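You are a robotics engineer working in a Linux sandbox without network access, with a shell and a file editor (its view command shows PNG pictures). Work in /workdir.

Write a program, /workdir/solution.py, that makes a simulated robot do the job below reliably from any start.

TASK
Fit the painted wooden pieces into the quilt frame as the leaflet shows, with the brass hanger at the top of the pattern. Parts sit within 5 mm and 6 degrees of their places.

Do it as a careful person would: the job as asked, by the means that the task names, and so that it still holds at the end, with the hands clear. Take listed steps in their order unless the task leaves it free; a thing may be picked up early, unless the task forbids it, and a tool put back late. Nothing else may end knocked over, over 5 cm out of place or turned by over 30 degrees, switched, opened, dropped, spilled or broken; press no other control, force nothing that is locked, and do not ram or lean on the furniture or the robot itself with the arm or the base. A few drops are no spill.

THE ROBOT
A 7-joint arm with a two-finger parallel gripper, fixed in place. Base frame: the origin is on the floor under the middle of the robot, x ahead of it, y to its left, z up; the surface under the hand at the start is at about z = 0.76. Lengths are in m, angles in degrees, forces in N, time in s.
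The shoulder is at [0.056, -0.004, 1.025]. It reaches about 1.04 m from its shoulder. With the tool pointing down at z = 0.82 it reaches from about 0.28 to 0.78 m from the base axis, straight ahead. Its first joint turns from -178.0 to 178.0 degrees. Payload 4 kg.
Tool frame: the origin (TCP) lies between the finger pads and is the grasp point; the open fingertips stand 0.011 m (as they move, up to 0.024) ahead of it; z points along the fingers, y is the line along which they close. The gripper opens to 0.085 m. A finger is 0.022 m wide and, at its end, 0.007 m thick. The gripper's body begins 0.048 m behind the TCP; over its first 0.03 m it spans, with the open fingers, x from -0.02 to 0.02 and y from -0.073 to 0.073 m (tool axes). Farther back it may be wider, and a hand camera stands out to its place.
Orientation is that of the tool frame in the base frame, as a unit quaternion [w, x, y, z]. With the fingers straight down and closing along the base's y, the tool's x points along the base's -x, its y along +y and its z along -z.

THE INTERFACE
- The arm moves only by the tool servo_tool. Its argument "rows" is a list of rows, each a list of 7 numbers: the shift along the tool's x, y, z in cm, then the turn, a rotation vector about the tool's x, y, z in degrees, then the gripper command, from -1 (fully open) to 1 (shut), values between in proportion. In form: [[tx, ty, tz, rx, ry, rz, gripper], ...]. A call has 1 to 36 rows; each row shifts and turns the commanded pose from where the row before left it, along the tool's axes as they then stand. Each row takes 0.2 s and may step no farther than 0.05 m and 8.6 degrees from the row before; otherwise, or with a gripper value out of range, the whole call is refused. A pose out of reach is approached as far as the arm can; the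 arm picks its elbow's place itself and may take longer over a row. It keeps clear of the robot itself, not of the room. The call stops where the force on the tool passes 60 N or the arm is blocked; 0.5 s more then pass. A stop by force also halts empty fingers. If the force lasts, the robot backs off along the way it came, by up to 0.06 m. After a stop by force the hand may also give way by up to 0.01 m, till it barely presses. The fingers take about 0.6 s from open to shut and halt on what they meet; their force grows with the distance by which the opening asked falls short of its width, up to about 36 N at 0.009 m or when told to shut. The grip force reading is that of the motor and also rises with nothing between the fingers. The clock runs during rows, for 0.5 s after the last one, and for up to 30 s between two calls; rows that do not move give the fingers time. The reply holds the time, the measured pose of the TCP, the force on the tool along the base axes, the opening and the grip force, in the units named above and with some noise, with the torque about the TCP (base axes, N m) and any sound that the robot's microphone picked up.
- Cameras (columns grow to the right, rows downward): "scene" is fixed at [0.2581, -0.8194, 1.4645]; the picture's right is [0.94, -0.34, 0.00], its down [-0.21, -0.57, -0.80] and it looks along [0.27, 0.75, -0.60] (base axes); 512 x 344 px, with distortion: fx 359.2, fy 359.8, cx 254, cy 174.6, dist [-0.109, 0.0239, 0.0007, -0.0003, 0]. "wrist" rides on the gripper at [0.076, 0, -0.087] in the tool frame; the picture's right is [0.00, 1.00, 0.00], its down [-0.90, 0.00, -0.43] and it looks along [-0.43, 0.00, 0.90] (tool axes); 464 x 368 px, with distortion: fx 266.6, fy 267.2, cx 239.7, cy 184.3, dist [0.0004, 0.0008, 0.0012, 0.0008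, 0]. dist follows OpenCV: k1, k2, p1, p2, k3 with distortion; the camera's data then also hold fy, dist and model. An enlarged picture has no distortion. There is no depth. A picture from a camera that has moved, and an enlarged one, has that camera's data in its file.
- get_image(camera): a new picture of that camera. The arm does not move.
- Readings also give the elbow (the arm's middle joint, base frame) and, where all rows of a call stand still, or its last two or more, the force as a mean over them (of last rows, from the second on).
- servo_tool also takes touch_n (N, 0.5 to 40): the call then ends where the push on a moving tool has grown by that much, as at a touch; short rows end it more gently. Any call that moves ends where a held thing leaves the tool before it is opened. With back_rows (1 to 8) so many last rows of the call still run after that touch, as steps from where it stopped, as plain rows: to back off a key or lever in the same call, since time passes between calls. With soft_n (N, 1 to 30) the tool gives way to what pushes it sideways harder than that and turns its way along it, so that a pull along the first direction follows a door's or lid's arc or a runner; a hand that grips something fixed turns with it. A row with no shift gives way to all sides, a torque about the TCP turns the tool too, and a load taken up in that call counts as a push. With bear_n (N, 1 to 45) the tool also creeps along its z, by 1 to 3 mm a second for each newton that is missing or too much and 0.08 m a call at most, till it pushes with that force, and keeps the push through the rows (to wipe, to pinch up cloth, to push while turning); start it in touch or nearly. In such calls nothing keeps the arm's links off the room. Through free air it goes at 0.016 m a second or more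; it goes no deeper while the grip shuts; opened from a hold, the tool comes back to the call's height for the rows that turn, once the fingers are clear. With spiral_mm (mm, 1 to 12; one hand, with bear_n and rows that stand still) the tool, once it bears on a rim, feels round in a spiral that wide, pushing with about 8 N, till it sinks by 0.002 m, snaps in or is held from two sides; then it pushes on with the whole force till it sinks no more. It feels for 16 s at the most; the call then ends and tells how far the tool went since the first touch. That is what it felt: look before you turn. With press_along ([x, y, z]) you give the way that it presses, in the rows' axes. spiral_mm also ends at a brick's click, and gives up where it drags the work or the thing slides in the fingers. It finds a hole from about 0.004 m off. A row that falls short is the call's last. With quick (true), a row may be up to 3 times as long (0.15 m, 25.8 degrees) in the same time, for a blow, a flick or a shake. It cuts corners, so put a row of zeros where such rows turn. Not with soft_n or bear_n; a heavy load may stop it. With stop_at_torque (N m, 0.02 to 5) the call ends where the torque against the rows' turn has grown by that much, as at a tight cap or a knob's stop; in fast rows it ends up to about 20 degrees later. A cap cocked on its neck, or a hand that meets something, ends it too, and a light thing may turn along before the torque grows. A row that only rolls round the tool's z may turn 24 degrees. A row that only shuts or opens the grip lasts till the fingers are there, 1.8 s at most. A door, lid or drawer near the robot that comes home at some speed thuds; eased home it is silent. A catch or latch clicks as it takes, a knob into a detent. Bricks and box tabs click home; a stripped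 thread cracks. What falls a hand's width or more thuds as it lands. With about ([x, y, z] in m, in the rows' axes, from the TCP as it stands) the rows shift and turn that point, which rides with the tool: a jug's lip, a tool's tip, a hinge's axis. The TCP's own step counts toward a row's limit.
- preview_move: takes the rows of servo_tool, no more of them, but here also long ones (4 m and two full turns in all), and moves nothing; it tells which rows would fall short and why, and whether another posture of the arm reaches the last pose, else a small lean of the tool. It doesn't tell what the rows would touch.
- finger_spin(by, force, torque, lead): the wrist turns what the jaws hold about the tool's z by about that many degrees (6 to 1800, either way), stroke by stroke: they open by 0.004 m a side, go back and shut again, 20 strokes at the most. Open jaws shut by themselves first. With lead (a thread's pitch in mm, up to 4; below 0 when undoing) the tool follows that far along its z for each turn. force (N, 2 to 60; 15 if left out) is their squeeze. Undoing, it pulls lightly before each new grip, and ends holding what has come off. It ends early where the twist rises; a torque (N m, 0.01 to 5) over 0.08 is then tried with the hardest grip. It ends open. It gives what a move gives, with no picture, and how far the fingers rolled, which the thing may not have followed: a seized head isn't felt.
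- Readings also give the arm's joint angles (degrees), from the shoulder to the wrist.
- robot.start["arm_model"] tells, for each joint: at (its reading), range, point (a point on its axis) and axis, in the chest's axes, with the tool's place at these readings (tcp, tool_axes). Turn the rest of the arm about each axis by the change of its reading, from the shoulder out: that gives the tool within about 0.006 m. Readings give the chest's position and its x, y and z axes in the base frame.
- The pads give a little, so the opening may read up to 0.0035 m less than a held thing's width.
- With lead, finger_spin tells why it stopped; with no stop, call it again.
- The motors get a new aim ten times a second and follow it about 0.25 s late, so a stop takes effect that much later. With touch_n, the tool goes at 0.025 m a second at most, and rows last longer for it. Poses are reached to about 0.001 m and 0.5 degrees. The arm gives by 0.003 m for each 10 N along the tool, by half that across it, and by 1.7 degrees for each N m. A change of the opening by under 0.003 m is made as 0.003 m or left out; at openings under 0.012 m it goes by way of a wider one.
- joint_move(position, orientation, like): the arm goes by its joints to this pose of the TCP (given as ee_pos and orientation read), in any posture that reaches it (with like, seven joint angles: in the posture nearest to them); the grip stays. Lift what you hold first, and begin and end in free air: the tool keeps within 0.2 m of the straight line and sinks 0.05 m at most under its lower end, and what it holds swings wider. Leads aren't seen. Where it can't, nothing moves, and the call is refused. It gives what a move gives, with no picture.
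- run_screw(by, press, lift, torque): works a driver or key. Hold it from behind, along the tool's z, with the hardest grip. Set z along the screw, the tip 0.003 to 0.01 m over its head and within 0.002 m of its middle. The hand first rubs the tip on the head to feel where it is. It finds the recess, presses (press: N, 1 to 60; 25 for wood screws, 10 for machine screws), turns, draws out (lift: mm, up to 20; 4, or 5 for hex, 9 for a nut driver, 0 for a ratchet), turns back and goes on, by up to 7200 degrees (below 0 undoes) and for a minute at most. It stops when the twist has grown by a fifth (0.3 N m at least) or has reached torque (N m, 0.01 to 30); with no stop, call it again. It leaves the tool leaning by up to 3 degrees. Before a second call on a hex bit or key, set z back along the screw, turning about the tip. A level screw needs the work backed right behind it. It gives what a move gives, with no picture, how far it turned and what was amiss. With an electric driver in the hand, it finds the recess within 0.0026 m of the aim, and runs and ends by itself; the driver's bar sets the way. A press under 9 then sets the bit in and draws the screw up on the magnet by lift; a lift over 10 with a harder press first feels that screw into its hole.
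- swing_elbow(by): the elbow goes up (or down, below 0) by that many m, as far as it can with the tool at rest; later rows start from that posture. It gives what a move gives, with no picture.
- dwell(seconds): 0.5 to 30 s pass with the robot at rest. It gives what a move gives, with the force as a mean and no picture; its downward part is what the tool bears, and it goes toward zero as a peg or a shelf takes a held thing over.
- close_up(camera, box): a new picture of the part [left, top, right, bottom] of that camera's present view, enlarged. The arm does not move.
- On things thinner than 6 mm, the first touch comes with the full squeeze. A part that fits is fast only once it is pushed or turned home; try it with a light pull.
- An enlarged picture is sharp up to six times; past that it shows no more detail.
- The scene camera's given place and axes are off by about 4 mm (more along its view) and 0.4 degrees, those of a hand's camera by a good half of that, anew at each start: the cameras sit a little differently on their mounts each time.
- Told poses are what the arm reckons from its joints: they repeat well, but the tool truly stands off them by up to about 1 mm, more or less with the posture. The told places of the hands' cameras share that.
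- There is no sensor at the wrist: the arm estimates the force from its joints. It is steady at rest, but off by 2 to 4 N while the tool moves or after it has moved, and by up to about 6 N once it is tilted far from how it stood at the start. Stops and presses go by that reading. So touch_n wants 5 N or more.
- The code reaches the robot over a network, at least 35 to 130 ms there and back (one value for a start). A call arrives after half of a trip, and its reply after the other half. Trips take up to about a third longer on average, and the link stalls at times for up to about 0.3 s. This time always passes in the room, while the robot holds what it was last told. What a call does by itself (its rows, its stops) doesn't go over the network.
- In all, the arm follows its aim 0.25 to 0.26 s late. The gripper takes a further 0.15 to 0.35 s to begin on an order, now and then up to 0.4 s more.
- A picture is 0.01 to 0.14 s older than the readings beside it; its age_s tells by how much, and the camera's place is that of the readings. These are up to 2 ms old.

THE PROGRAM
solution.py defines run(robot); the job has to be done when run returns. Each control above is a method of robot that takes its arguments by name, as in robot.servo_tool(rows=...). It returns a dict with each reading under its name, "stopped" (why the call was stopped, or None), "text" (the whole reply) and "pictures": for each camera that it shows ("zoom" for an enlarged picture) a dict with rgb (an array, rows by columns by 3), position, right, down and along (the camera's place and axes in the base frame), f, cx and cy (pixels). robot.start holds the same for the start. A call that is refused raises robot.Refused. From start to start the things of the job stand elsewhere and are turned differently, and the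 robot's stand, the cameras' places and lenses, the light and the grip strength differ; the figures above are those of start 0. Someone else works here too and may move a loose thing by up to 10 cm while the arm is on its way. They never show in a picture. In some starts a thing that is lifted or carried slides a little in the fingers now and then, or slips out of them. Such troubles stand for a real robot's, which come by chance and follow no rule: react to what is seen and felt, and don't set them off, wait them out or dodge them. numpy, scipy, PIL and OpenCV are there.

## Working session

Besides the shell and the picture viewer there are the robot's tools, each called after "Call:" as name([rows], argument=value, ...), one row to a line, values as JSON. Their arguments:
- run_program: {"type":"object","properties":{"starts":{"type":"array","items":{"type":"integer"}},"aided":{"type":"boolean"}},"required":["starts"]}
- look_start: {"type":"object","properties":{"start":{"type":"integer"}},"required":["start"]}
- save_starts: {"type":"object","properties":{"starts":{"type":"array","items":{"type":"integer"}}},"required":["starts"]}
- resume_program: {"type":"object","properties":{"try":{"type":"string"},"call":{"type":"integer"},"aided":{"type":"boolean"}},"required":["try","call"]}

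Start 0 reads:
time_s: 0.0
ee_pos: [0.4303, 0.0392, 1.1147]
orientation: [0.0, 0.0, 1.0, 0.001]
force: [0.0, 0.0, 0.0]
torque: [0.0, 0.0, 0.0]
gripper_width: 0.0853
gripper_force: 0.1
joint angles: [-47.8, 26.7, -84.5, 83.6, 26.6, 93.2, 145.5]
elbow: [0.1749, -0.1429, 1.4041]
chest position: [0.0, -0.0001, 1.0247]
chest axes: [[1.0, 0.0, 0.0], [0.0, 1.0, 0.0], [0.0, 0.0, 1.0]]
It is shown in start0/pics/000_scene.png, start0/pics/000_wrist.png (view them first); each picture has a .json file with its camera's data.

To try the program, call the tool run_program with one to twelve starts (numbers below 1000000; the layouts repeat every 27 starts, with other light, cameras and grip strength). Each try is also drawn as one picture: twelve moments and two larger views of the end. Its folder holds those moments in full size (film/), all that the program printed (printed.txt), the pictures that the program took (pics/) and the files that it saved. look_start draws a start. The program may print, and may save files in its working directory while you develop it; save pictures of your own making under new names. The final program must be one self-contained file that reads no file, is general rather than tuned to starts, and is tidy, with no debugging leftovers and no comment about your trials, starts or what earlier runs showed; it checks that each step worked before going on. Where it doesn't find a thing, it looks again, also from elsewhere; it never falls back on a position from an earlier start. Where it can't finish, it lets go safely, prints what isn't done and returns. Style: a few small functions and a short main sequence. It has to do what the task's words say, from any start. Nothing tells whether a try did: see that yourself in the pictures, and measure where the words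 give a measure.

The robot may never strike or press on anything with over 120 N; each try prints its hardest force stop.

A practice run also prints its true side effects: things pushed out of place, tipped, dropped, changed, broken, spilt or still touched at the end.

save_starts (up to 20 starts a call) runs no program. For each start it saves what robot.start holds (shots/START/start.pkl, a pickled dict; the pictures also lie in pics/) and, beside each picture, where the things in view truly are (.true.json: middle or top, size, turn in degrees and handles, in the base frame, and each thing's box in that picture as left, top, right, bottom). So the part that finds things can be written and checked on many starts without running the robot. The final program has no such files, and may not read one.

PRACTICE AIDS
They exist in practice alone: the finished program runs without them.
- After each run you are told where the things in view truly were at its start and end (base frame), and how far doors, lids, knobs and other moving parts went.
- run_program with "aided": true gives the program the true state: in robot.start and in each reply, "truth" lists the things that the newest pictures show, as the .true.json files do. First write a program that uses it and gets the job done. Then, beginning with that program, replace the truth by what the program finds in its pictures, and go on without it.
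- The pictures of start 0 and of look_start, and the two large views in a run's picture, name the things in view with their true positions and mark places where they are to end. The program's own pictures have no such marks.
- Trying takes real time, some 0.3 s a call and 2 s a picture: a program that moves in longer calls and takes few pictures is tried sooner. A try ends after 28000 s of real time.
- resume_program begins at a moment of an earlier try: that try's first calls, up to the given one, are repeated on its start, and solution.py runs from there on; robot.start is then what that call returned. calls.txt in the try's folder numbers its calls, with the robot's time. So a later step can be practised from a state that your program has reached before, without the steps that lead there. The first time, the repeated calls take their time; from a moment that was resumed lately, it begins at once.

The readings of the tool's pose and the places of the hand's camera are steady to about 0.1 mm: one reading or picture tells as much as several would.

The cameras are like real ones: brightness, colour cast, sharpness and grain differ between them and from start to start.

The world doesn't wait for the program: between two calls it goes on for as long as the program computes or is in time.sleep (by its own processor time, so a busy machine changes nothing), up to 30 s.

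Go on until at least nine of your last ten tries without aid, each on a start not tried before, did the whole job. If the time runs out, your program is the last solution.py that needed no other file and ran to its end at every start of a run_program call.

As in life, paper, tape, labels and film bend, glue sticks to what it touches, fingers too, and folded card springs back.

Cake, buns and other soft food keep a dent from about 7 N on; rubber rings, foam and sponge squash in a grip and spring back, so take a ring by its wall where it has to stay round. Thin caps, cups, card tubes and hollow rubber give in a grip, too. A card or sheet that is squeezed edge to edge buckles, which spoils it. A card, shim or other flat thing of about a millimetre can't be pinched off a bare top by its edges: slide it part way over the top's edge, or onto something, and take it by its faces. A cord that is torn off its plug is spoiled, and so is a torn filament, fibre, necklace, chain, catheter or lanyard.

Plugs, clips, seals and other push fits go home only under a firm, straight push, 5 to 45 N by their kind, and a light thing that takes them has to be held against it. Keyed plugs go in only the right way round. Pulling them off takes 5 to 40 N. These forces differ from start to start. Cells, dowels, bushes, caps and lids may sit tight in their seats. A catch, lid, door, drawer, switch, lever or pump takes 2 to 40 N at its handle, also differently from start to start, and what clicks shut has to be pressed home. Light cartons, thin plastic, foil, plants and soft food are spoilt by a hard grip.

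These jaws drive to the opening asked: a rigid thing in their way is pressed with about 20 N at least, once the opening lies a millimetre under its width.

```bash
cd /workdir; ls -laR . | head -50; cat start0/pics/*.json; nproc; free -g; python -V
```

```text
.:
total 16
drwxr-xr-x  4 agent agent 4096 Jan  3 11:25 .
drwxr-xr-x 22 root  root  4096 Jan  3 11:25 ..
drwxr-xr-x  2 agent agent 4096 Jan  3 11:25 pics
drwxr-xr-x  3 agent agent 4096 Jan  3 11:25 start0

./pics:
total 8
drwxr-xr-x 2 agent agent 4096 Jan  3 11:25 .
drwxr-xr-x 4 agent agent 4096 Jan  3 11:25 ..

./start0:
total 12
drwxr-xr-x 3 agent agent 4096 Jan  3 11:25 .
drwxr-xr-x 4 agent agent 4096 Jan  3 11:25 ..
drwxr-xr-x 2 agent agent 4096 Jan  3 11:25 pics

./start0/pics:
total 604
drwxr-xr-x 2 agent agent   4096 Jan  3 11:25 .
drwxr-xr-x 3 agent agent   4096 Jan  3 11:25 ..
-rw-r--r-- 1 agent agent    276 Jan  1  1970 000_scene.json
-rw-r--r-- 1 agent agent 322362 Jan  1  1970 000_scene.png
-rw-r--r-- 1 agent agent    272 Jan  1  1970 000_wrist.json
-rw-r--r-- 1 agent agent 274945 Jan  1  1970 000_wrist.png
{"position": [0.2581, -0.8194, 1.4645], "right": [0.9395, -0.3427, 0.0], "down": [-0.2063, -0.5655, -0.7985], "along": [0.2736, 0.7502, -0.602], "f": 359.2, "cx": 254.0, "cy": 174.6, "fy": 359.8, "dist": [-0.109, 0.0239, 0.0007, -0.0003, 0], "model": "radial", "age_s": 0.039}{"position": [0.3548, 0.0392, 1.2022], "right": [0.0017, 1.0, 0.0022], "down": [0.9031, -0.0024, 0.4295], "along": [0.4295, 0.0012, -0.9031], "f": 266.6, "cx": 239.7, "cy": 184.3, "fy": 267.2, "dist": [0.0004, 0.0008, 0.0012, 0.0008, 0], "model": "radial", "age_s": 0.022}2
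               total        used        free      shared  buff/cache   available
Mem:               3           0           3           0           0           3
Swap:              0           0           0
Python 3.13.15
```

View /workdir/start0/pics/000_scene.png

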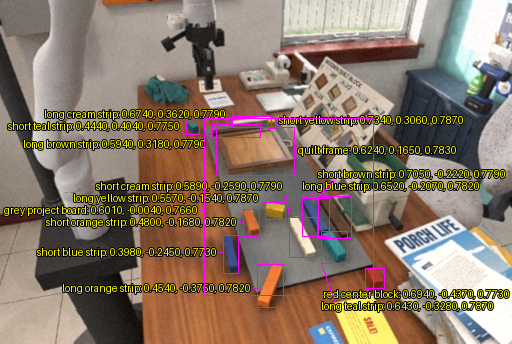

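View /workdir/start0/pics/000_wrist.png

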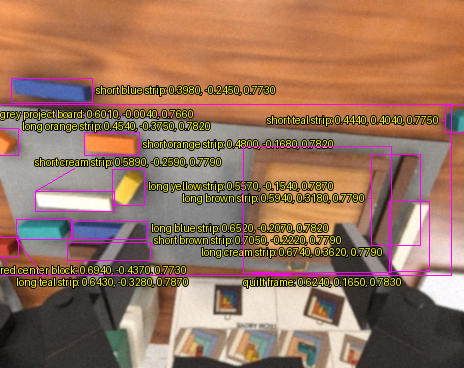

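Call:
save_starts(starts=[0,1,2,3,4,5,6,7,8,9,10,11])

```text
shots/0: start.pkl, pics/000_scene.true.json, pics/000_wrist.true.json
shots/1: start.pkl, pics/000_scene.true.json, pics/000_wrist.true.json
shots/2: start.pkl, pics/000_scene.true.json, pics/000_wrist.true.json
shots/3: start.pkl, pics/000_scene.true.json, pics/000_wrist.true.json
shots/4: start.pkl, pics/000_scene.true.json, pics/000_wrist.true.json
shots/5: start.pkl, pics/000_scene.true.json, pics/000_wrist.true.json
shots/6: start.pkl, pics/000_scene.true.json, pics/000_wrist.true.json
shots/7: start.pkl, pics/000_scene.true.json, pics/000_wrist.true.json
shots/8: start.pkl, pics/000_scene.true.json, pics/000_wrist.true.json
shots/9: start.pkl, pics/000_scene.true.json, pics/000_wrist.true.json
shots/10: start.pkl, pics/000_scene.true.json, pics/000_wrist.true.json
shots/11: start.pkl, pics/000_scene.true.json, pics/000_wrist.true.json
```

Call:
look_start(start=1)

```text
time_s: 0.0
ee_pos: [0.2471, 0.3878, 1.0682]
orientation: [0.0, 0.0, 1.0, 0.0]
force: [0.0, 0.0, 0.0]
torque: [0.0, 0.0, 0.0]
gripper_width: 0.0851
gripper_force: 0.1
joint angles: [61.9, 16.7, -3.0, 82.5, 0.9, 80.8, 115.1]
elbow: [0.1222, 0.104, 1.428]
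chest position: [0.0001, -0.0002, 1.0248]
chest axes: [[1.0, 0.0, 0.0], [0.0, 1.0, 0.0], [0.0, 0.0, 1.0]]
pictures: runs/002_start1/pics/000_scene.png, runs/002_start1/pics/000_wrist.png
```

```bash
cd /workdir; ls -R shots/0 runs; cat shots/0/pics/000_scene.true.json; echo; cat shots/0/pics/000_wrist.true.json; python -c "
import pickle
s=pickle.load(open('shots/0/start.pkl','rb'))
for k,v in s.items():
    if k!='pictures': print(k,v)
    else:
        for c,p in v.items(): print(c,{a:(b if a!='rgb' else b.shape) for a,b in p.items()})
"
```

```text
runs:
002_start1

runs/002_start1:
pics

runs/002_start1/pics:
000_scene.json
000_scene.png
000_wrist.json
000_wrist.png

shots/0:
pics
start.pkl

shots/0/pics:
000_scene.json
000_scene.png
000_scene.true.json
000_wrist.json
000_wrist.png
000_wrist.true.json
{"time_s": 0.0, "things": [{"name": "red center block", "centre": [0.694, -0.437, 0.773], "size": [0.026, 0.026, 0.04], "yaw": -9.0, "tilt": 90, "foot_top_z": [0.76, 0.786], "box": [365, 268, 384, 288]}, {"name": "short yellow strip", "centre": [0.734, 0.306, 0.787], "size": [0.026, 0.026, 0.031], "yaw": -5.0, "tilt": 0, "foot_top_z": [0.772, 0.803], "box": [267, 118, 275, 128]}, {"name": "long yellow strip", "centre": [0.557, -0.154, 0.787], "size": [0.052, 0.026, 0.031], "yaw": 143.0, "tilt": 0, "foot_top_z": [0.772, 0.803], "box": [265, 202, 285, 219]}, {"name": "short teal strip", "centre": [0.444, 0.404, 0.775], "size": [0.052, 0.026, 0.031], "yaw": -76.0, "tilt": 0, "foot_top_z": [0.76, 0.791], "box": [186, 121, 199, 134]}, {"name": "long teal strip", "centre": [0.643, -0.328, 0.787], "size": [0.078, 0.026, 0.031], "yaw": -90.0, "tilt": 0, "foot_top_z": [0.772, 0.803], "box": [321, 231, 347, 263]}, {"name": "short orange strip", "centre": [0.48, -0.168, 0.782],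 "size": [0.078, 0.026, 0.021], "yaw": -95.0, "tilt": 0, "foot_top_z": [0.772, 0.793], "box": [243, 209, 259, 236]}, {"name": "long orange strip", "centre": [0.454, -0.375, 0.782], "size": [0.104, 0.026, 0.021], "yaw": -131.0, "tilt": 0, "foot_top_z": [0.772, 0.793], "box": [257, 264, 283, 307]}, {"name": "short blue strip", "centre": [0.398, -0.245, 0.773], "size": [0.104, 0.026, 0.021], "yaw": 83.0, "tilt": 90, "foot_top_z": [0.76, 0.786], "box": [223, 235, 238, 273]}, {"name": "long blue strip", "centre": [0.652, -0.207, 0.782], "size": [0.13, 0.026, 0.021], "yaw": -95.0, "tilt": 0, "foot_top_z": [0.772, 0.793], "box": [302, 198, 329, 236]}, {"name": "short cream strip", "centre": [0.589, -0.259, 0.779], "size": [0.13, 0.026, 0.014], "yaw": -95.0, "tilt": 0, "foot_top_z": [0.772, 0.786], "box": [289, 217, 317, 257]}, {"name": "long cream strip", "centre": [0.674, 0.362, 0.779], "size": [0.156, 0.026, 0.014], "yaw": -5.0, "tilt": 0, "foot_top_z": [0.772, 0.786], "box": [232, 116, 271, 127]}, {"name": "short brown strip", "centre": [0.705, -0.222, 0.779], "size": [0.156, 0.026, 0.014], "yaw": -95.0, "tilt": 0, "foot_top_z": [0.772, 0.786], "box": [318, 196, 351, 238]}, {"name": "long brown strip", "centre": [0.594, 0.318, 0.779], "size": [0.182, 0.026, 0.014], "yaw": -5.0, "tilt": 0, "foot_top_z": [0.772, 0.786], "box": [212, 124, 260, 137]}, {"name": "grey project board", "centre": [0.601, -0.004, 0.766], "size": [0.77, 0.3, 0.012], "yaw": -95.0, "tilt": 0, "foot_top_z": [0.76, 0.772], "box": [204, 118, 373, 295]}, {"name": "quilt frame", "centre": [0.624, 0.165, 0.783], "size": [0.222, 0.256, 0.023], "yaw": -95.0, "tilt": 0, "foot_top_z": [0.772, 0.795], "box": [216, 127, 294, 175]}]}
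{"time_s": 0.0, "things": [{"name": "red center block", "centre": [0.694, -0.437, 0.773], "size": [0.026, 0.026, 0.04], "yaw": -9.0, "tilt": 90, "foot_top_z": [0.76, 0.786], "box": [-2, 237, 18, 256]}, {"name": "short yellow strip", "centre": [0.734, 0.306, 0.787], "size": [0.026, 0.026, 0.031], "yaw": -5.0, "tilt": 0, "foot_top_z": [0.772, 0.803]}, {"name": "long yellow strip", "centre": [0.557, -0.154, 0.787], "size": [0.052, 0.026, 0.031], "yaw": 143.0, "tilt": 0, "foot_top_z": [0.772, 0.803], "box": [112, 169, 144, 205]}, {"name": "short teal strip", "centre": [0.444, 0.404, 0.775], "size": [0.052, 0.026, 0.031], "yaw": -76.0, "tilt": 0, "foot_top_z": [0.76, 0.791], "box": [445, 105, 482, 132]}, {"name": "long teal strip", "centre": [0.643, -0.328, 0.787], "size": [0.078, 0.026, 0.031], "yaw": -90.0, "tilt": 0, "foot_top_z": [0.772, 0.803], "box": [16, 219, 71, 239]}, {"name": "short orange strip", "centre": [0.48, -0.168, 0.782], "size": [0.078, 0.026, 0.021], "yaw": -95.0, "tilt": 0, "foot_top_z": [0.772, 0.793], "box": [84, 132, 139, 155]}, {"name": "long orange strip", "centre": [0.454, -0.375, 0.782], "size": [0.104, 0.026, 0.021], "yaw": -131.0, "tilt": 0, "foot_top_z": [0.772, 0.793], "box": [-2, 128, 18, 155]}, {"name": "short blue strip", "centre": [0.398, -0.245, 0.773], "size": [0.104, 0.026, 0.021], "yaw": 83.0, "tilt": 90, "foot_top_z": [0.76, 0.786], "box": [11, 78, 92, 102]}, {"name": "long blue strip", "centre": [0.652, -0.207, 0.782], "size": [0.13, 0.026, 0.021], "yaw": -95.0, "tilt": 0, "foot_top_z": [0.772, 0.793], "box": [72, 221, 147, 239]}, {"name": "short cream strip", "centre": [0.589, -0.259, 0.779], "size": [0.13, 0.026, 0.014], "yaw": -95.0, "tilt": 0, "foot_top_z": [0.772, 0.786], "box": [35, 191, 114, 211]}, {"name": "long cream strip",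 "centre": [0.674, 0.362, 0.779], "size": [0.156, 0.026, 0.014], "yaw": -5.0, "tilt": 0, "foot_top_z": [0.772, 0.786], "box": [389, 201, 429, 271]}, {"name": "short brown strip", "centre": [0.705, -0.222, 0.779], "size": [0.156, 0.026, 0.014], "yaw": -95.0, "tilt": 0, "foot_top_z": [0.772, 0.786], "box": [67, 242, 150, 260]}, {"name": "long brown strip", "centre": [0.594, 0.318, 0.779], "size": [0.182, 0.026, 0.014], "yaw": -5.0, "tilt": 0, "foot_top_z": [0.772, 0.786], "box": [371, 154, 420, 245]}, {"name": "grey project board", "centre": [0.601, -0.004, 0.766], "size": [0.77, 0.3, 0.012], "yaw": -95.0, "tilt": 0, "foot_top_z": [0.76, 0.772], "box": [-2, 104, 451, 275]}, {"name": "quilt frame", "centre": [0.624, 0.165, 0.783], "size": [0.222, 0.256, 0.023], "yaw": -95.0, "tilt": 0, "foot_top_z": [0.772, 0.795], "box": [243, 146, 391, 272]}]}stopped None
text time_s: 0.0
ee_pos: [0.4303, 0.0392, 1.1147]
orientation: [0.0, 0.0, 1.0, 0.001]
force: [0.0, 0.0, 0.0]
torque: [0.0, 0.0, 0.0]
gripper_width: 0.0853
gripper_force: 0.1
joint angles: [-47.8, 26.7, -84.5, 83.6, 26.6, 93.2, 145.5]
elbow: [0.1749, -0.1429, 1.4041]
chest position: [0.0, -0.0001, 1.0247]
chest axes: [[1.0, 0.0, 0.0], [0.0, 1.0, 0.0], [0.0, 0.0, 1.0]]
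time_s 0.0
ee_pos [0.4303, 0.0392, 1.1147]
orientation [0.0, 0.0, 1.0, 0.001]
force [0.0, 0.0, 0.0]
torque [0.0, 0.0, 0.0]
gripper_width 0.0853
gripper_force 0.1
joint angles [-47.8, 26.7, -84.5, 83.6, 26.6, 93.2, 145.5]
elbow [0.1749, -0.1429, 1.4041]
chest position [0.0, -0.0001, 1.0247]
chest axes [[1.0, 0.0, 0.0], [0.0, 1.0, 0.0], [0.0, 0.0, 1.0]]
scene {'position': array([ 0.2581, -0.8194,  1.4645]), 'right': array([ 0.9395, -0.3427,  0.    ]), 'down': array([-0.2063, -0.5655, -0.7985]), 'along': array([ 0.2736,  0.7502, -0.602 ]), 'f': 359.2, 'cx': 254.0, 'cy': 174.6, 'fy': 359.8, 'dist': array([-0.109 ,  0.0239,  0.0007, -0.0003,  0.    ]), 'model': 'radial', 'age_s': 0.039, 'rgb': (344, 512, 3)}
wrist {'position': array([0.3548, 0.0392, 1.2022]), 'right': array([0.0017, 1.    , 0.0022]), 'down': array([ 0.9031, -0.0024,  0.4295]), 'along': array([ 0.4295,  0.0012, -0.9031]), 'f': 266.6, 'cx': 239.7, 'cy': 184.3, 'fy': 267.2, 'dist': array([0.0004, 0.0008, 0.0012, 0.0008, 0.    ]), 'model': 'radial', 'age_s': 0.022, 'rgb': (368, 464, 3)}
arm_model {'at': [-47.84, 26.71, -84.54, 83.61, 26.56, 93.2, 145.53], 'range': [[-175.0, 175.0], [-126.0, 126.0], [-175.0, 175.0], [2.0, 145.0], [-175.0, 175.0], [-117.0, 117.0], [-175.0, 175.0]], 'point': [[0.06, 0.0, -0.1284], [0.056, -0.0036, 0.0], [0.1148, -0.078, 0.1879], [0.1749, -0.1435, 0.3787], [0.3432, -0.0212, 0.3934], [0.4303, 0.0387, 0.3994], [0.4303, 0.0391, 0.232]], 'axis': [[0.0, 0.0, 1.0], [0.7412, 0.6712, 0.0], [-0.3017, 0.3332, -0.8933], [-0.5263, 0.7231, 0.4474], [-0.8236, -0.5643, -0.0569], [-0.5653, 0.8249, 0.0011], [-0.0002, -0.0015, 1.0]], 'slides': [False, False, False, False, False, False, False], 'tcp': [0.4303, 0.0393, 0.0899], 'tool_axes': [[-1.0, 0.0008, -0.0002], [0.0008, 1.0, 0.0015], [0.0002, 0.0015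, -1.0]]}
```

```bash
cd /workdir; mkdir -p v; python -c "
import cv2,numpy as np
ims=[cv2.imread(f'shots/{i}/pics/000_scene.png') for i in range(12)]
print([i.shape for i in ims])
ims=[cv2.resize(i,(640,430)) for i in ims]
cv2.imwrite('v/m.png',np.vstack([np.hstack(ims[r*3:r*3+3]) for r in range(4)]))
"; pip list 2>/dev/null
```

```text
[(344, 512, 3), (344, 512, 3), (344, 512, 3), (344, 512, 3), (344, 512, 3), (344, 512, 3), (344, 512, 3), (344, 512, 3), (344, 512, 3), (344, 512, 3), (344, 512, 3), (344, 512, 3)]
```

View /workdir/v/m.png

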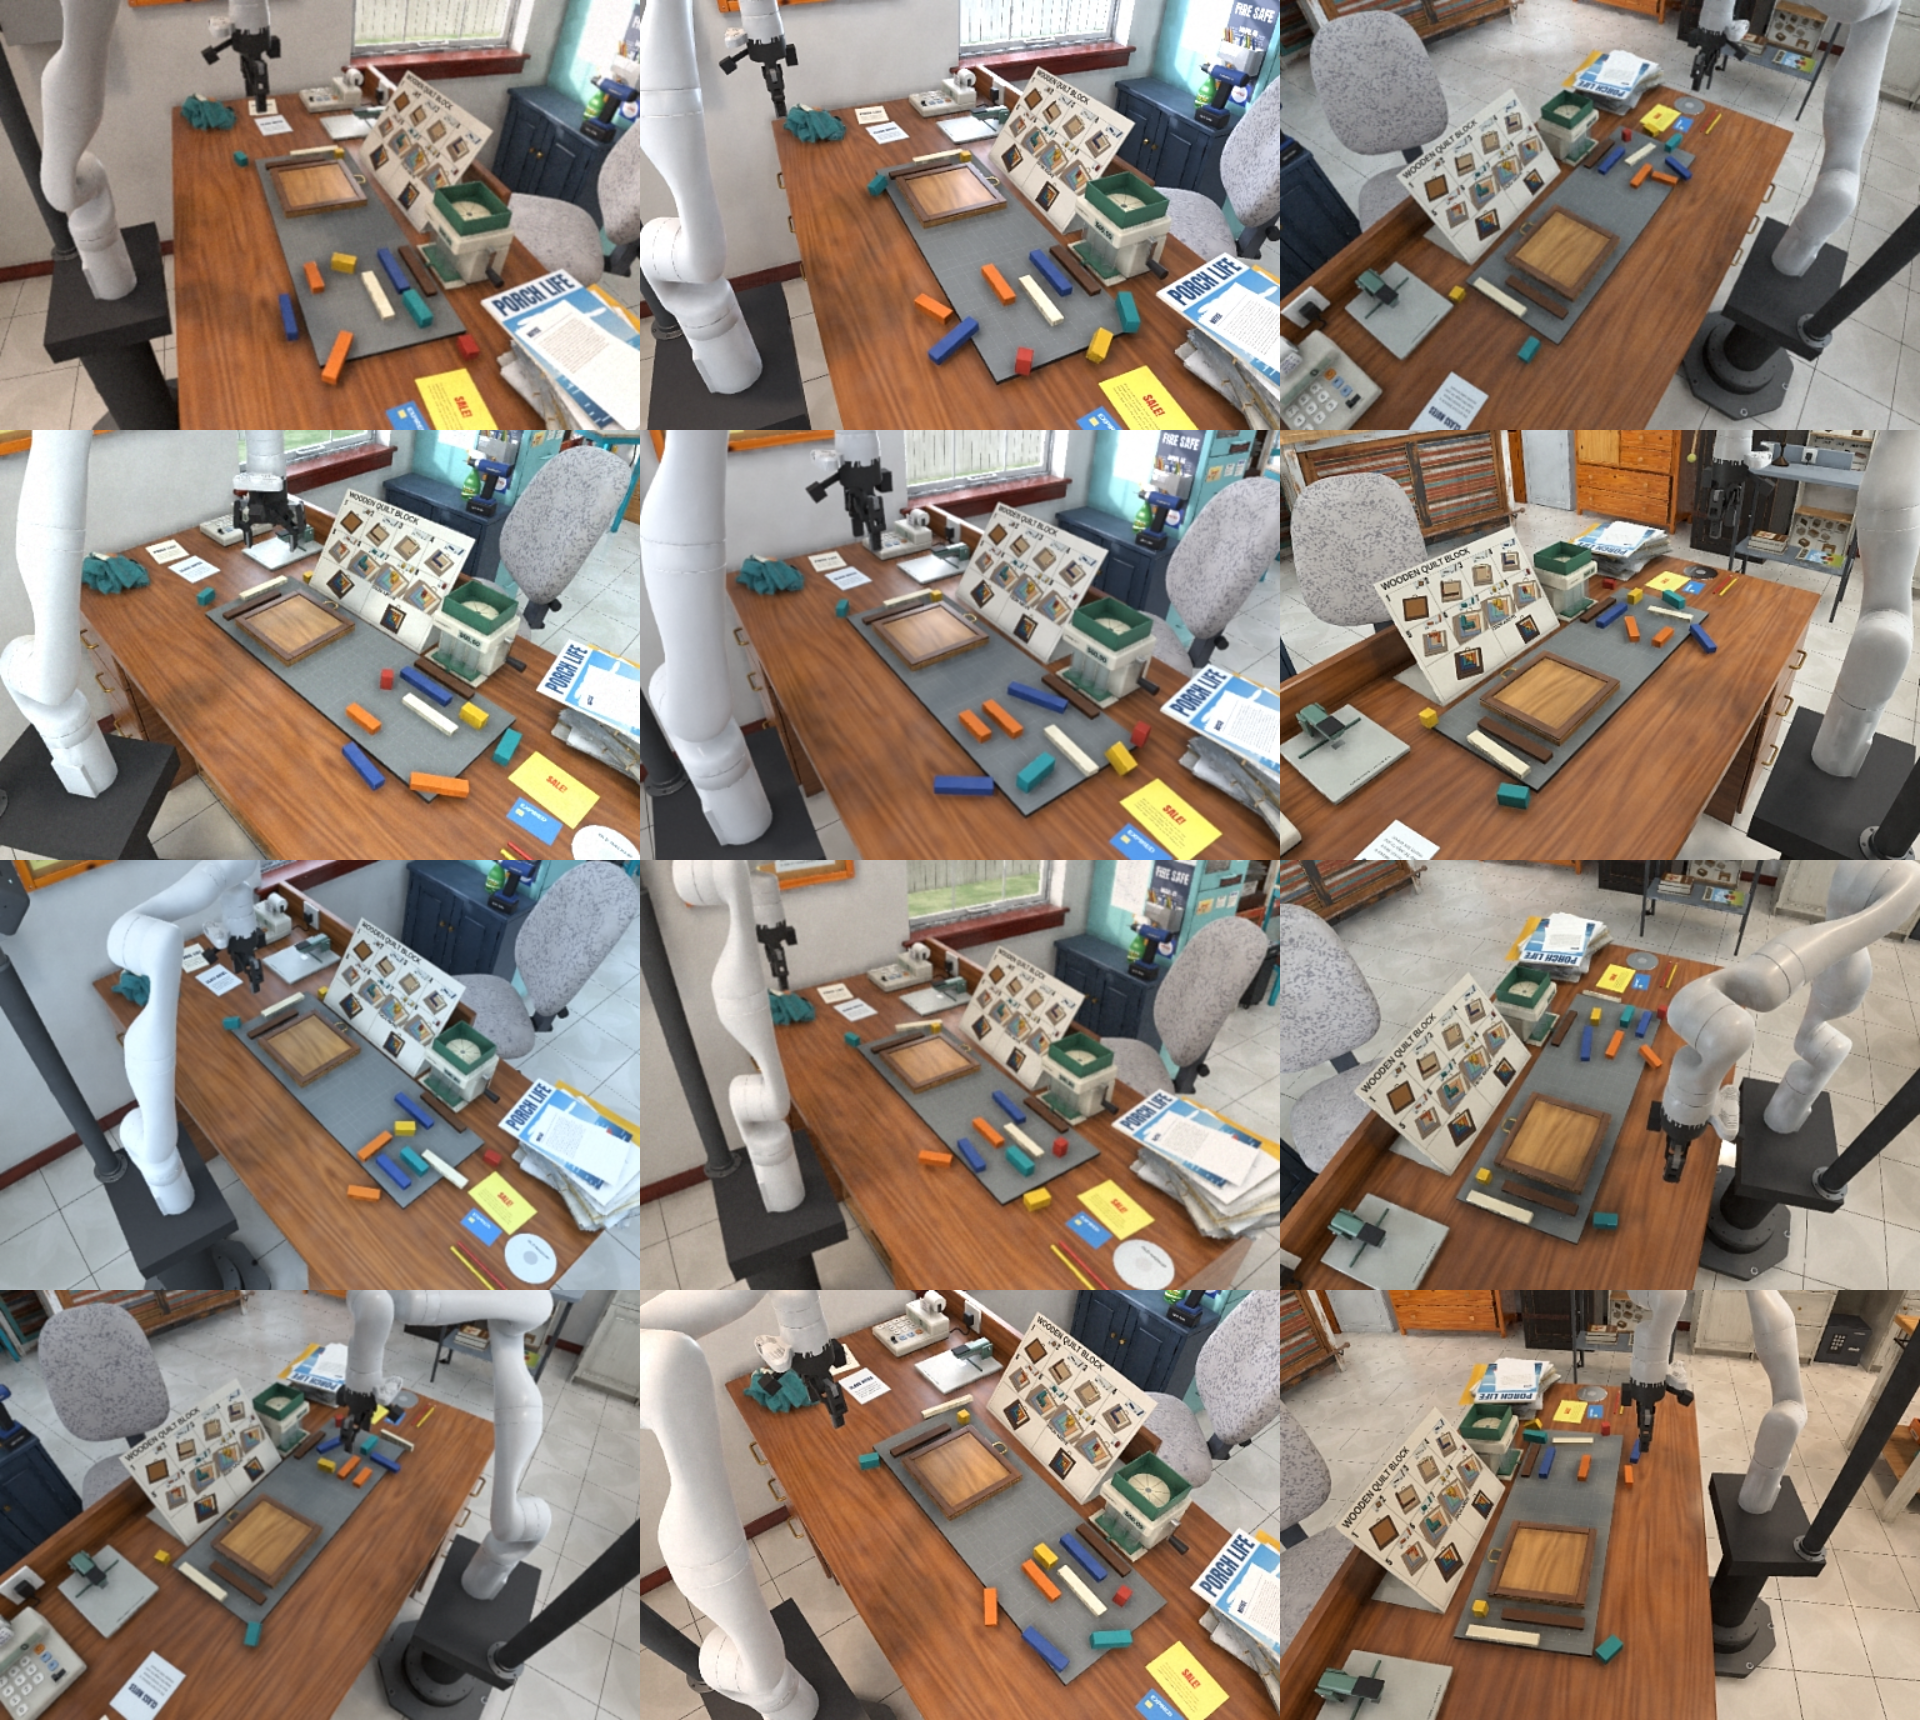

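Call:
save_starts(starts=[12,13,14,15,16,17,18,19,20,21,22,23,24,25,26])

```text
shots/12: start.pkl, pics/000_scene.true.json, pics/000_wrist.true.json
shots/13: start.pkl, pics/000_scene.true.json, pics/000_wrist.true.json
shots/14: start.pkl, pics/000_scene.true.json, pics/000_wrist.true.json
shots/15: start.pkl, pics/000_scene.true.json, pics/000_wrist.true.json
shots/16: start.pkl, pics/000_scene.true.json, pics/000_wrist.true.json
shots/17: start.pkl, pics/000_scene.true.json, pics/000_wrist.true.json
shots/18: start.pkl, pics/000_scene.true.json, pics/000_wrist.true.json
shots/19: start.pkl, pics/000_scene.true.json, pics/000_wrist.true.json
shots/20: start.pkl, pics/000_scene.true.json, pics/000_wrist.true.json
shots/21: start.pkl, pics/000_scene.true.json, pics/000_wrist.true.json
shots/22: start.pkl, pics/000_scene.true.json, pics/000_wrist.true.json
shots/23: start.pkl, pics/000_scene.true.json, pics/000_wrist.true.json
shots/24: start.pkl, pics/000_scene.true.json, pics/000_wrist.true.json
shots/25: start.pkl, pics/000_scene.true.json, pics/000_wrist.true.json
shots/26: start.pkl, pics/000_scene.true.json, pics/000_wrist.true.json
```

```bash
cd /workdir; python - <<'E'
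import json,pickle,numpy as np
T={}
for i in range(27):
    th={}
    for c in ('scene','wrist'):
        for t in json.load(open(f'shots/{i}/pics/000_{c}.true.json'))['things']: th[t['name']]=t
    T[i]=th
    s=pickle.load(open(f'shots/{i}/start.pkl','rb'))
    f=th['quilt frame'];b=th['grey project board']
    print(i,len(th),'ee',s['ee_pos'],s['orientation'],'frame',f['centre'],f['yaw'],f['size'],'board',b['centre'],b['yaw'],b['size'], 'cam',s['pictures']['scene']['position'], s['pictures']['wrist']['f'])
for n in T[0]:
    if 'strip' in n or 'block' in n:
        print(n,set(tuple(T[i][n]['size']) for i in T if n in T[i]),'tilt',[T[i][n]['tilt'] for i in T if n in T[i]])
        c=np.array([T[i][n]['centre'] for i in T if n in T[i]]);print('   ',c.min(0),c.max(0),'r',np.hypot(c[:,0],c[:,1]).min().round(3),np.hypot(c[:,0],c[:,1]).max().round(3))
E
```

```text
0 15 ee [0.4303, 0.0392, 1.1147] [0.0, 0.0, 1.0, 0.001] frame [0.624, 0.165, 0.783] -95.0 [0.222, 0.256, 0.023] board [0.601, -0.004, 0.766] -95.0 [0.77, 0.3, 0.012] cam [ 0.2581 -0.8194  1.4645] 266.6Traceback (most recent call last):
  File "<stdin>", line 9, in <module>
KeyError: 'quilt frame'
```

```bash
cd /workdir; cat > truth.py <<'E'
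import json,pickle,numpy as np
def load(i):
    th={}
    for c in ('scene','wrist'):
        for t in json.load(open(f'shots/{i}/pics/000_{c}.true.json'))['things']: th[t['name']]=t
    return th
E
python - <<'E'
from truth import *
T={}
for i in range(27):
    th=T[i]=load(i)
    s=pickle.load(open(f'shots/{i}/start.pkl','rb'))
    print(i,len(th),'ee',s['ee_pos'],s['orientation'],[(n,t['centre'],t['yaw'],t['size']) for n,t in th.items() if 'strip' not in n and 'block' not in n], 'cam',s['pictures']['scene']['position'], s['pictures']['wrist']['f'],s['pictures']['wrist']['rgb'].shape)
names=set(n for i in T for n in T[i])
for n in sorted(names):
    if 'strip' in n or 'block' in n:
        print(n,set(tuple(T[i][n]['size']) for i in T if n in T[i]),'tilt',[T[i][n]['tilt'] for i in T if n in T[i]])
        c=np.array([T[i][n]['centre'] for i in T if n in T[i]]);print('   ',c.min(0),c.max(0),'r',np.hypot(c[:,0],c[:,1]).min().round(3),np.hypot(c[:,0],c[:,1]).max().round(3))
E
```

```text
0 15 ee [0.4303, 0.0392, 1.1147] [0.0, 0.0, 1.0, 0.001] [('grey project board', [0.601, -0.004, 0.766], -95.0, [0.77, 0.3, 0.012]), ('quilt frame', [0.624, 0.165, 0.783], -95.0, [0.222, 0.256, 0.023])] cam [ 0.2581 -0.8194  1.4645] 266.6 (368, 464, 3)
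1 13 ee [0.2471, 0.3878, 1.0682] [0.0, 0.0, 1.0, 0.0] [] cam [ 0.2343 -0.6148  1.436 ] 266.6 (368, 464, 3)
2 15 ee [0.4622, -0.1564, 1.0895] [0.0, 0.0, 1.0, 0.0] [('expired member card', [0.563, -0.379, 0.76], -85.0, [0.085, 0.054, 0.001]), ('blunt pencil', [0.49, -0.44, 0.764], -90.0, [0.178, 0.007, 0.007])] cam [0.1985 0.7653 1.6273] 266.6 (368, 464, 3)
3 16 ee [0.4696, -0.2736, 1.056] [0.0, 0.0, 1.0, 0.0] [('quilt frame', [0.576, -0.306, 0.783], -129.0, [0.222, 0.256, 0.023]), ('grey project board', [0.463, -0.434, 0.766], -129.0, [0.77, 0.3, 0.012]), ('leaflet', [0.731, -0.513, 0.893], -129.0, [0.42, 0.193, 0.265])] cam [-0.3774 -0.5249  1.4912] 266.6 (368, 464, 3)
4 15 ee [0.4094, 0.2085, 1.1107] [0.0, 0.001, 1.0, 0.0] [('quilt frame', [0.604, 0.317, 0.783], -87.0, [0.222, 0.256, 0.023]), ('grey project board', [0.604, 0.147, 0.766], -87.0, [0.77, 0.3, 0.012])] cam [ 0.137  -0.5946  1.4307] 266.6 (368, 464, 3)
5 14 ee [0.4202, -0.1884, 1.096] [0.002, 0.0, 1.0, -0.001] [('grey project board', [0.643, 0.002, 0.766], -92.0, [0.77, 0.3, 0.012])] cam [0.1225 0.7754 1.423 ] 266.6 (368, 464, 3)
6 15 ee [0.4226, 0.2319, 1.1164] [0.0, 0.0, 1.0, 0.0] [('quilt frame', [0.61, 0.235, 0.783], -84.0, [0.222, 0.256, 0.023]), ('grey project board', [0.619, 0.065, 0.766], -84.0, [0.77, 0.3, 0.012])] cam [ 0.0431 -0.7088  1.9282] 266.6 (368, 464, 3)
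7 13 ee [0.1909, 0.3248, 1.1191] [0.001, -0.001, 1.0, -0.001] [] cam [ 0.0321 -0.9059  1.644 ] 266.6 (368, 464, 3)
8 14 ee [0.3557, 0.332, 1.0193] [0.0, 0.0, 1.0, 0.0] [('quilt frame', [0.645, 0.222, 0.783], -96.0, [0.222, 0.256, 0.023])] cam [0.4028 0.697  1.647 ] 266.6 (368, 464, 3)Traceback (most recent call last):
  File "<stdin>", line 6, in <module>
KeyError: 'yaw'
```

```bash
cd /workdir; python - <<'E'
from truth import *
T={}
for i in range(27):
    th=T[i]=load(i)
    s=pickle.load(open(f'shots/{i}/start.pkl','rb'))
    print(i,len(th),'ee',s['ee_pos'],[(n[:11],t.get('centre'),t.get('yaw')) for n,t in th.items() if 'strip' not in n and 'block' not in n], 'cam',s['pictures']['scene']['position'], s['pictures']['wrist']['f'])
names=set(n for i in T for n in T[i])
for n in sorted(names):
    if 'strip' in n or 'block' in n:
        print(n,set(tuple(T[i][n]['size']) for i in T if n in T[i]),'tilt',[T[i][n].get('tilt') for i in T if n in T[i]])
        c=np.array([T[i][n]['centre'] for i in T if n in T[i]]);print('   ',c.min(0),c.max(0),'r',np.hypot(c[:,0],c[:,1]).min().round(3),np.hypot(c[:,0],c[:,1]).max().round(3))
print([t for t in T[9].values() if 'yaw' not in t])
E
```

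```text
0 15 ee [0.4303, 0.0392, 1.1147] [('grey projec', [0.601, -0.004, 0.766], -95.0), ('quilt frame', [0.624, 0.165, 0.783], -95.0)] cam [ 0.2581 -0.8194  1.4645] 266.6
1 13 ee [0.2471, 0.3878, 1.0682] [] cam [ 0.2343 -0.6148  1.436 ] 266.6
2 15 ee [0.4622, -0.1564, 1.0895] [('expired mem', [0.563, -0.379, 0.76], -85.0), ('blunt penci', [0.49, -0.44, 0.764], -90.0)] cam [0.1985 0.7653 1.6273] 266.6
3 16 ee [0.4696, -0.2736, 1.056] [('quilt frame', [0.576, -0.306, 0.783], -129.0), ('grey projec', [0.463, -0.434, 0.766], -129.0), ('leaflet', [0.731, -0.513, 0.893], -129.0)] cam [-0.3774 -0.5249  1.4912] 266.6
4 15 ee [0.4094, 0.2085, 1.1107] [('quilt frame', [0.604, 0.317, 0.783], -87.0), ('grey projec', [0.604, 0.147, 0.766], -87.0)] cam [ 0.137  -0.5946  1.4307] 266.6
5 14 ee [0.4202, -0.1884, 1.096] [('grey projec', [0.643, 0.002, 0.766], -92.0)] cam [0.1225 0.7754 1.423 ] 266.6
6 15 ee [0.4226, 0.2319, 1.1164] [('quilt frame', [0.61, 0.235, 0.783], -84.0), ('grey projec', [0.619, 0.065, 0.766], -84.0)] cam [ 0.0431 -0.7088  1.9282] 266.6
7 13 ee [0.1909, 0.3248, 1.1191] [] cam [ 0.0321 -0.9059  1.644 ] 266.6
8 14 ee [0.3557, 0.332, 1.0193] [('quilt frame', [0.645, 0.222, 0.783], -96.0)] cam [0.4028 0.697  1.647 ] 266.6
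9 16 ee [0.4593, -0.0246, 1.0545] [('grey projec', [0.609, 0.008, 0.766], -95.0), ('quilt frame', [0.634, 0.177, 0.783], -95.0), ('coin tube r', [0.781, -0.203, 0.804], None)] cam [0.1909 0.6096 1.6357] 266.6
10 14 ee [0.3911, 0.2968, 1.1075] [('quilt frame', [0.687, 0.244, 0.783], -93.0)] cam [ 0.1725 -0.3707  1.6873] 266.6
11 15 ee [0.4166, 0.099, 1.0384] [('grey projec', [0.628, 0.097, 0.766], -95.0), ('quilt frame', [0.652, 0.265, 0.783], -95.0)] cam [0.4908 0.8477 1.5713] 266.6
12 13 ee [0.2158, 0.3087, 1.1046] [] cam [ 0.2121 -0.2668  1.7167] 266.6
13 15 ee [0.4626, 0.2851, 1.0312] [('quilt frame', [0.623, 0.256, 0.783], -91.0), ('grey projec', [0.612, 0.086, 0.766], -91.0)] cam [ 0.142  -0.6581  1.5136] 266.6
14 14 ee [0.3159, 0.3342, 1.0176] [('quilt frame', [0.634, 0.228, 0.783], -86.0)] cam [0.1766 0.7177 2.0135] 266.6
15 16 ee [0.5082, -0.0738, 1.0328] [('grey projec', [0.61, 0.098, 0.766], -84.0), ('coin tube r', [0.819, -0.077, 0.804], None), ('coin sorter', [0.864, -0.072, 0.85], -84.0)] cam [0.1404 0.8073 1.9969] 266.6
16 15 ee [0.4597, 0.0049, 1.1167] [('grey projec', [0.624, 0.026, 0.766], -93.0), ('quilt frame', [0.643, 0.195, 0.783], -93.0)] cam [ 0.2748 -0.6677  1.5299] 266.6
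17 16 ee [0.4514, -0.0879, 1.0739] [('grey projec', [0.612, -0.022, 0.766], -96.0), ('quilt frame', [0.64, 0.146, 0.783], -96.0), ('coin tube r', [0.779, -0.237, 0.804], None)] cam [0.0241 0.6391 1.5168] 266.6
18 15 ee [0.4278, 0.1499, 1.0285] [('quilt frame', [0.642, 0.221, 0.783], -89.0), ('grey projec', [0.635, 0.051, 0.766], -89.0)] cam [-0.0029 -0.655   1.4094] 266.6
19 16 ee [0.5048, -0.201, 1.0265] [('coin tube r', [0.787, -0.174, 0.804], None), ('grey projec', [0.615, 0.037, 0.766], -95.0), ('coin sorter', [0.832, -0.178, 0.85], -95.0)] cam [0.3503 0.5984 1.7522] 266.6
20 13 ee [0.4419, -0.1267, 1.1181] [] cam [-0.1098  0.6254  1.5652] 266.6
21 16 ee [0.5225, 0.1489, 1.0914] [('quilt frame', [0.628, 0.17, 0.783], -92.0), ('grey projec', [0.613, 0.0, 0.766], -92.0), ('leaflet', [0.895, 0.106, 0.893], -93.0)] cam [0.0798 0.5429 1.591 ] 266.6
22 15 ee [0.455, 0.0676, 1.0228] [('grey projec', [0.607, 0.05, 0.766], -96.0), ('quilt frame', [0.635, 0.217, 0.783], -96.0)] cam [0.37   0.8146 1.5514] 266.6
23 13 ee [0.2604, -0.2715, 1.1097] [] cam [0.4123 0.7449 1.4285] 266.6
24 15 ee [0.4381, 0.1399, 1.0643] [('grey projec', [0.636, 0.118, 0.766], -88.0), ('quilt frame', [0.64, 0.288, 0.783], -88.0)] cam [-0.3166  0.8133  1.5961] 266.6
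25 13 ee [0.2312, 0.3519, 1.1013] [] cam [ 0.3374 -0.678   1.425 ] 266.6
26 15 ee [0.4429, -0.1698, 1.0386] [('quilt frame', [0.573, -0.363, 0.783], -140.0), ('grey projec', [0.437, -0.464, 0.766], -140.0)] cam [-0.2171 -0.3431  1.7049] 266.6
long blue strip {(0.13, 0.026, 0.021)} tilt [0, 0, 0, 0, 0, 0, 0, 0, 0, 0, 0, 0, 0, 0, 0, 0, 0, 0, 0, 0, 0, 0, 0, 0, 0, 0, 0]
    [ 0.327 -0.643  0.782] [0.731 0.014 0.782] r 0.644 0.743
long brown strip {(0.182, 0.026, 0.014)} tilt [0, 0, 0, 0, 0, 0, 0, 0, 0, 0, 0, 0, 0, 0, 0, 0, 0, 0, 0, 0, 0, 0, 0, 0, 0, 0, 0]
    [ 0.527 -0.234  0.779] [0.662 0.491 0.779] r 0.656 0.766
long cream strip {(0.156, 0.026, 0.014)} tilt [0, 0, 0, 0, 0, 0, 0, 0, 0, 0, 21, 0, 0, 0, 0, 22, 0, 0, 0, 0, 180, 0, 0, 0, 0, 0, 21]
    [ 0.542 -0.296  0.767] [0.801 0.542 0.779] r 0.72 0.92
long orange strip {(0.104, 0.026, 0.021)} tilt [0, 0, 0, 0, 0, 0, 0, 0, 0, 0, 0, 0, 0, 0, 0, 0, 0, 0, 0, 0, 0, 0, 0, 0, 0, 0, 0]
    [ 0.136 -0.657  0.782] [ 0.622 -0.016  0.782] r 0.553 0.671
long teal strip {(0.078, 0.026, 0.031)} tilt [0, 0, 0, 90, 0, 0, 0, 0, 0, 0, 0, 0, 0, 90, 0, 0, 0, 0, 90, 0, 0, 90, 0, 90, 90, 0, 0]
    [ 0.164 -0.796  0.773] [ 0.762 -0.187  0.787] r 0.502 0.836
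long yellow strip {(0.052, 0.026, 0.031)} tilt [0, 21, 90, 0, 23, 0, 0, 90, 0, 0, 0, 26, 0, 0, 90, 0, 0, 0, 0, 0, 0, 0, 0, 18, 0, 0, 0]
    [ 0.202 -0.771  0.773] [ 0.753 -0.074  0.787] r 0.578 0.837
red center block {(0.026, 0.026, 0.04)} tilt [90, 0, 0, 0, 0, 90, 90, 0, 0, 0, 0, 0, 0, 90, 0, 0, 0, 90, 90, 90, 90, 0, 0, 90, 0, 0, 0]
    [ 0.338 -0.558  0.773] [ 0.831 -0.02   0.792] r 0.523 0.915
short blue strip {(0.104, 0.026, 0.021)} tilt [90, 8, 0, 0, 0, 8, 0, 0, 0, 0, 0, 0, 0, 0, 0, 8, 0, 0, 9, 0, 0, 0, 15, 0, 0, 0, 0]
    [ 0.137 -0.574  0.77 ] [ 0.547 -0.096  0.782] r 0.44 0.602
short brown strip {(0.156, 0.026, 0.014)} tilt [0, 0, 0, 0, 0, 0, 0, 0, 0, 0, 0, 0, 0, 0, 0, 0, 0, 0, 0, 0, 0, 0, 0, 0, 0, 0, 0]
    [ 0.354 -0.691  0.779] [ 0.794 -0.032  0.779] r 0.724 0.81
short cream strip {(0.13, 0.026, 0.014)} tilt [0, 0, 0, 0, 0, 0, 0, 0, 38, 90, 0, 0, 0, 0, 0, 0, 0, 0, 0, 0, 0, 0, 0, 0, 0, 0, 0]
    [ 0.246 -0.639  0.773] [ 0.678 -0.053  0.779] r 0.606 0.73
short orange strip {(0.078, 0.026, 0.021)} tilt [0, 0, 0, 0, 0, 0, 0, 0, 16, 0, 14, 90, 11, 0, 0, 14, 0, 22, 0, 0, 0, 0, 0, 9, 0, 10, 10]
    [ 0.156 -0.504  0.77 ] [ 0.542 -0.017  0.782] r 0.41 0.573
short teal strip {(0.052, 0.026, 0.031)} tilt [0, 16, 0, 0, 0, 0, 20, 0, 0, 19, 0, 90, 0, 14, 0, 0, 0, 0, 0, 0, 0, 0, 90, 0, 0, 0, 0]
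    [ 0.388 -0.098  0.773] [0.657 0.589 0.787] r 0.534 0.772
short yellow strip {(0.026, 0.026, 0.031)} tilt [0, 0, 90, 90, 0, 0, 90, 0, 0, 90, 0, 0, 0, 90, 0, 90, 0, 90, 0, 0, 0, 0, 90, 0, 0, 0, 90]
    [ 0.667 -0.285  0.773] [0.843 0.578 0.787] r 0.781 0.94
[{'name': 'coin tube rack', 'centre': [0.781, -0.203, 0.804], 'handles': [[0.747, -0.2, 0.774]], 'moves': 'slides', 'axis': [-1.0, 0.09, 0.0], 'now': -0.0, 'shut_open': [0.0, 0.04], 'box': [125, 275, 178, 329]}]
```

```bash
cd /workdir; python -c "
import cv2,numpy as np
ims=[cv2.imread(f'shots/{i}/pics/000_scene.png') for i in range(12,27)]
ims.append(ims[0]*0)
cv2.imwrite('v/m.png',np.vstack([np.hstack(ims[r*4:r*4+4]) for r in range(4)]))
"
```

```text
(no output)
```

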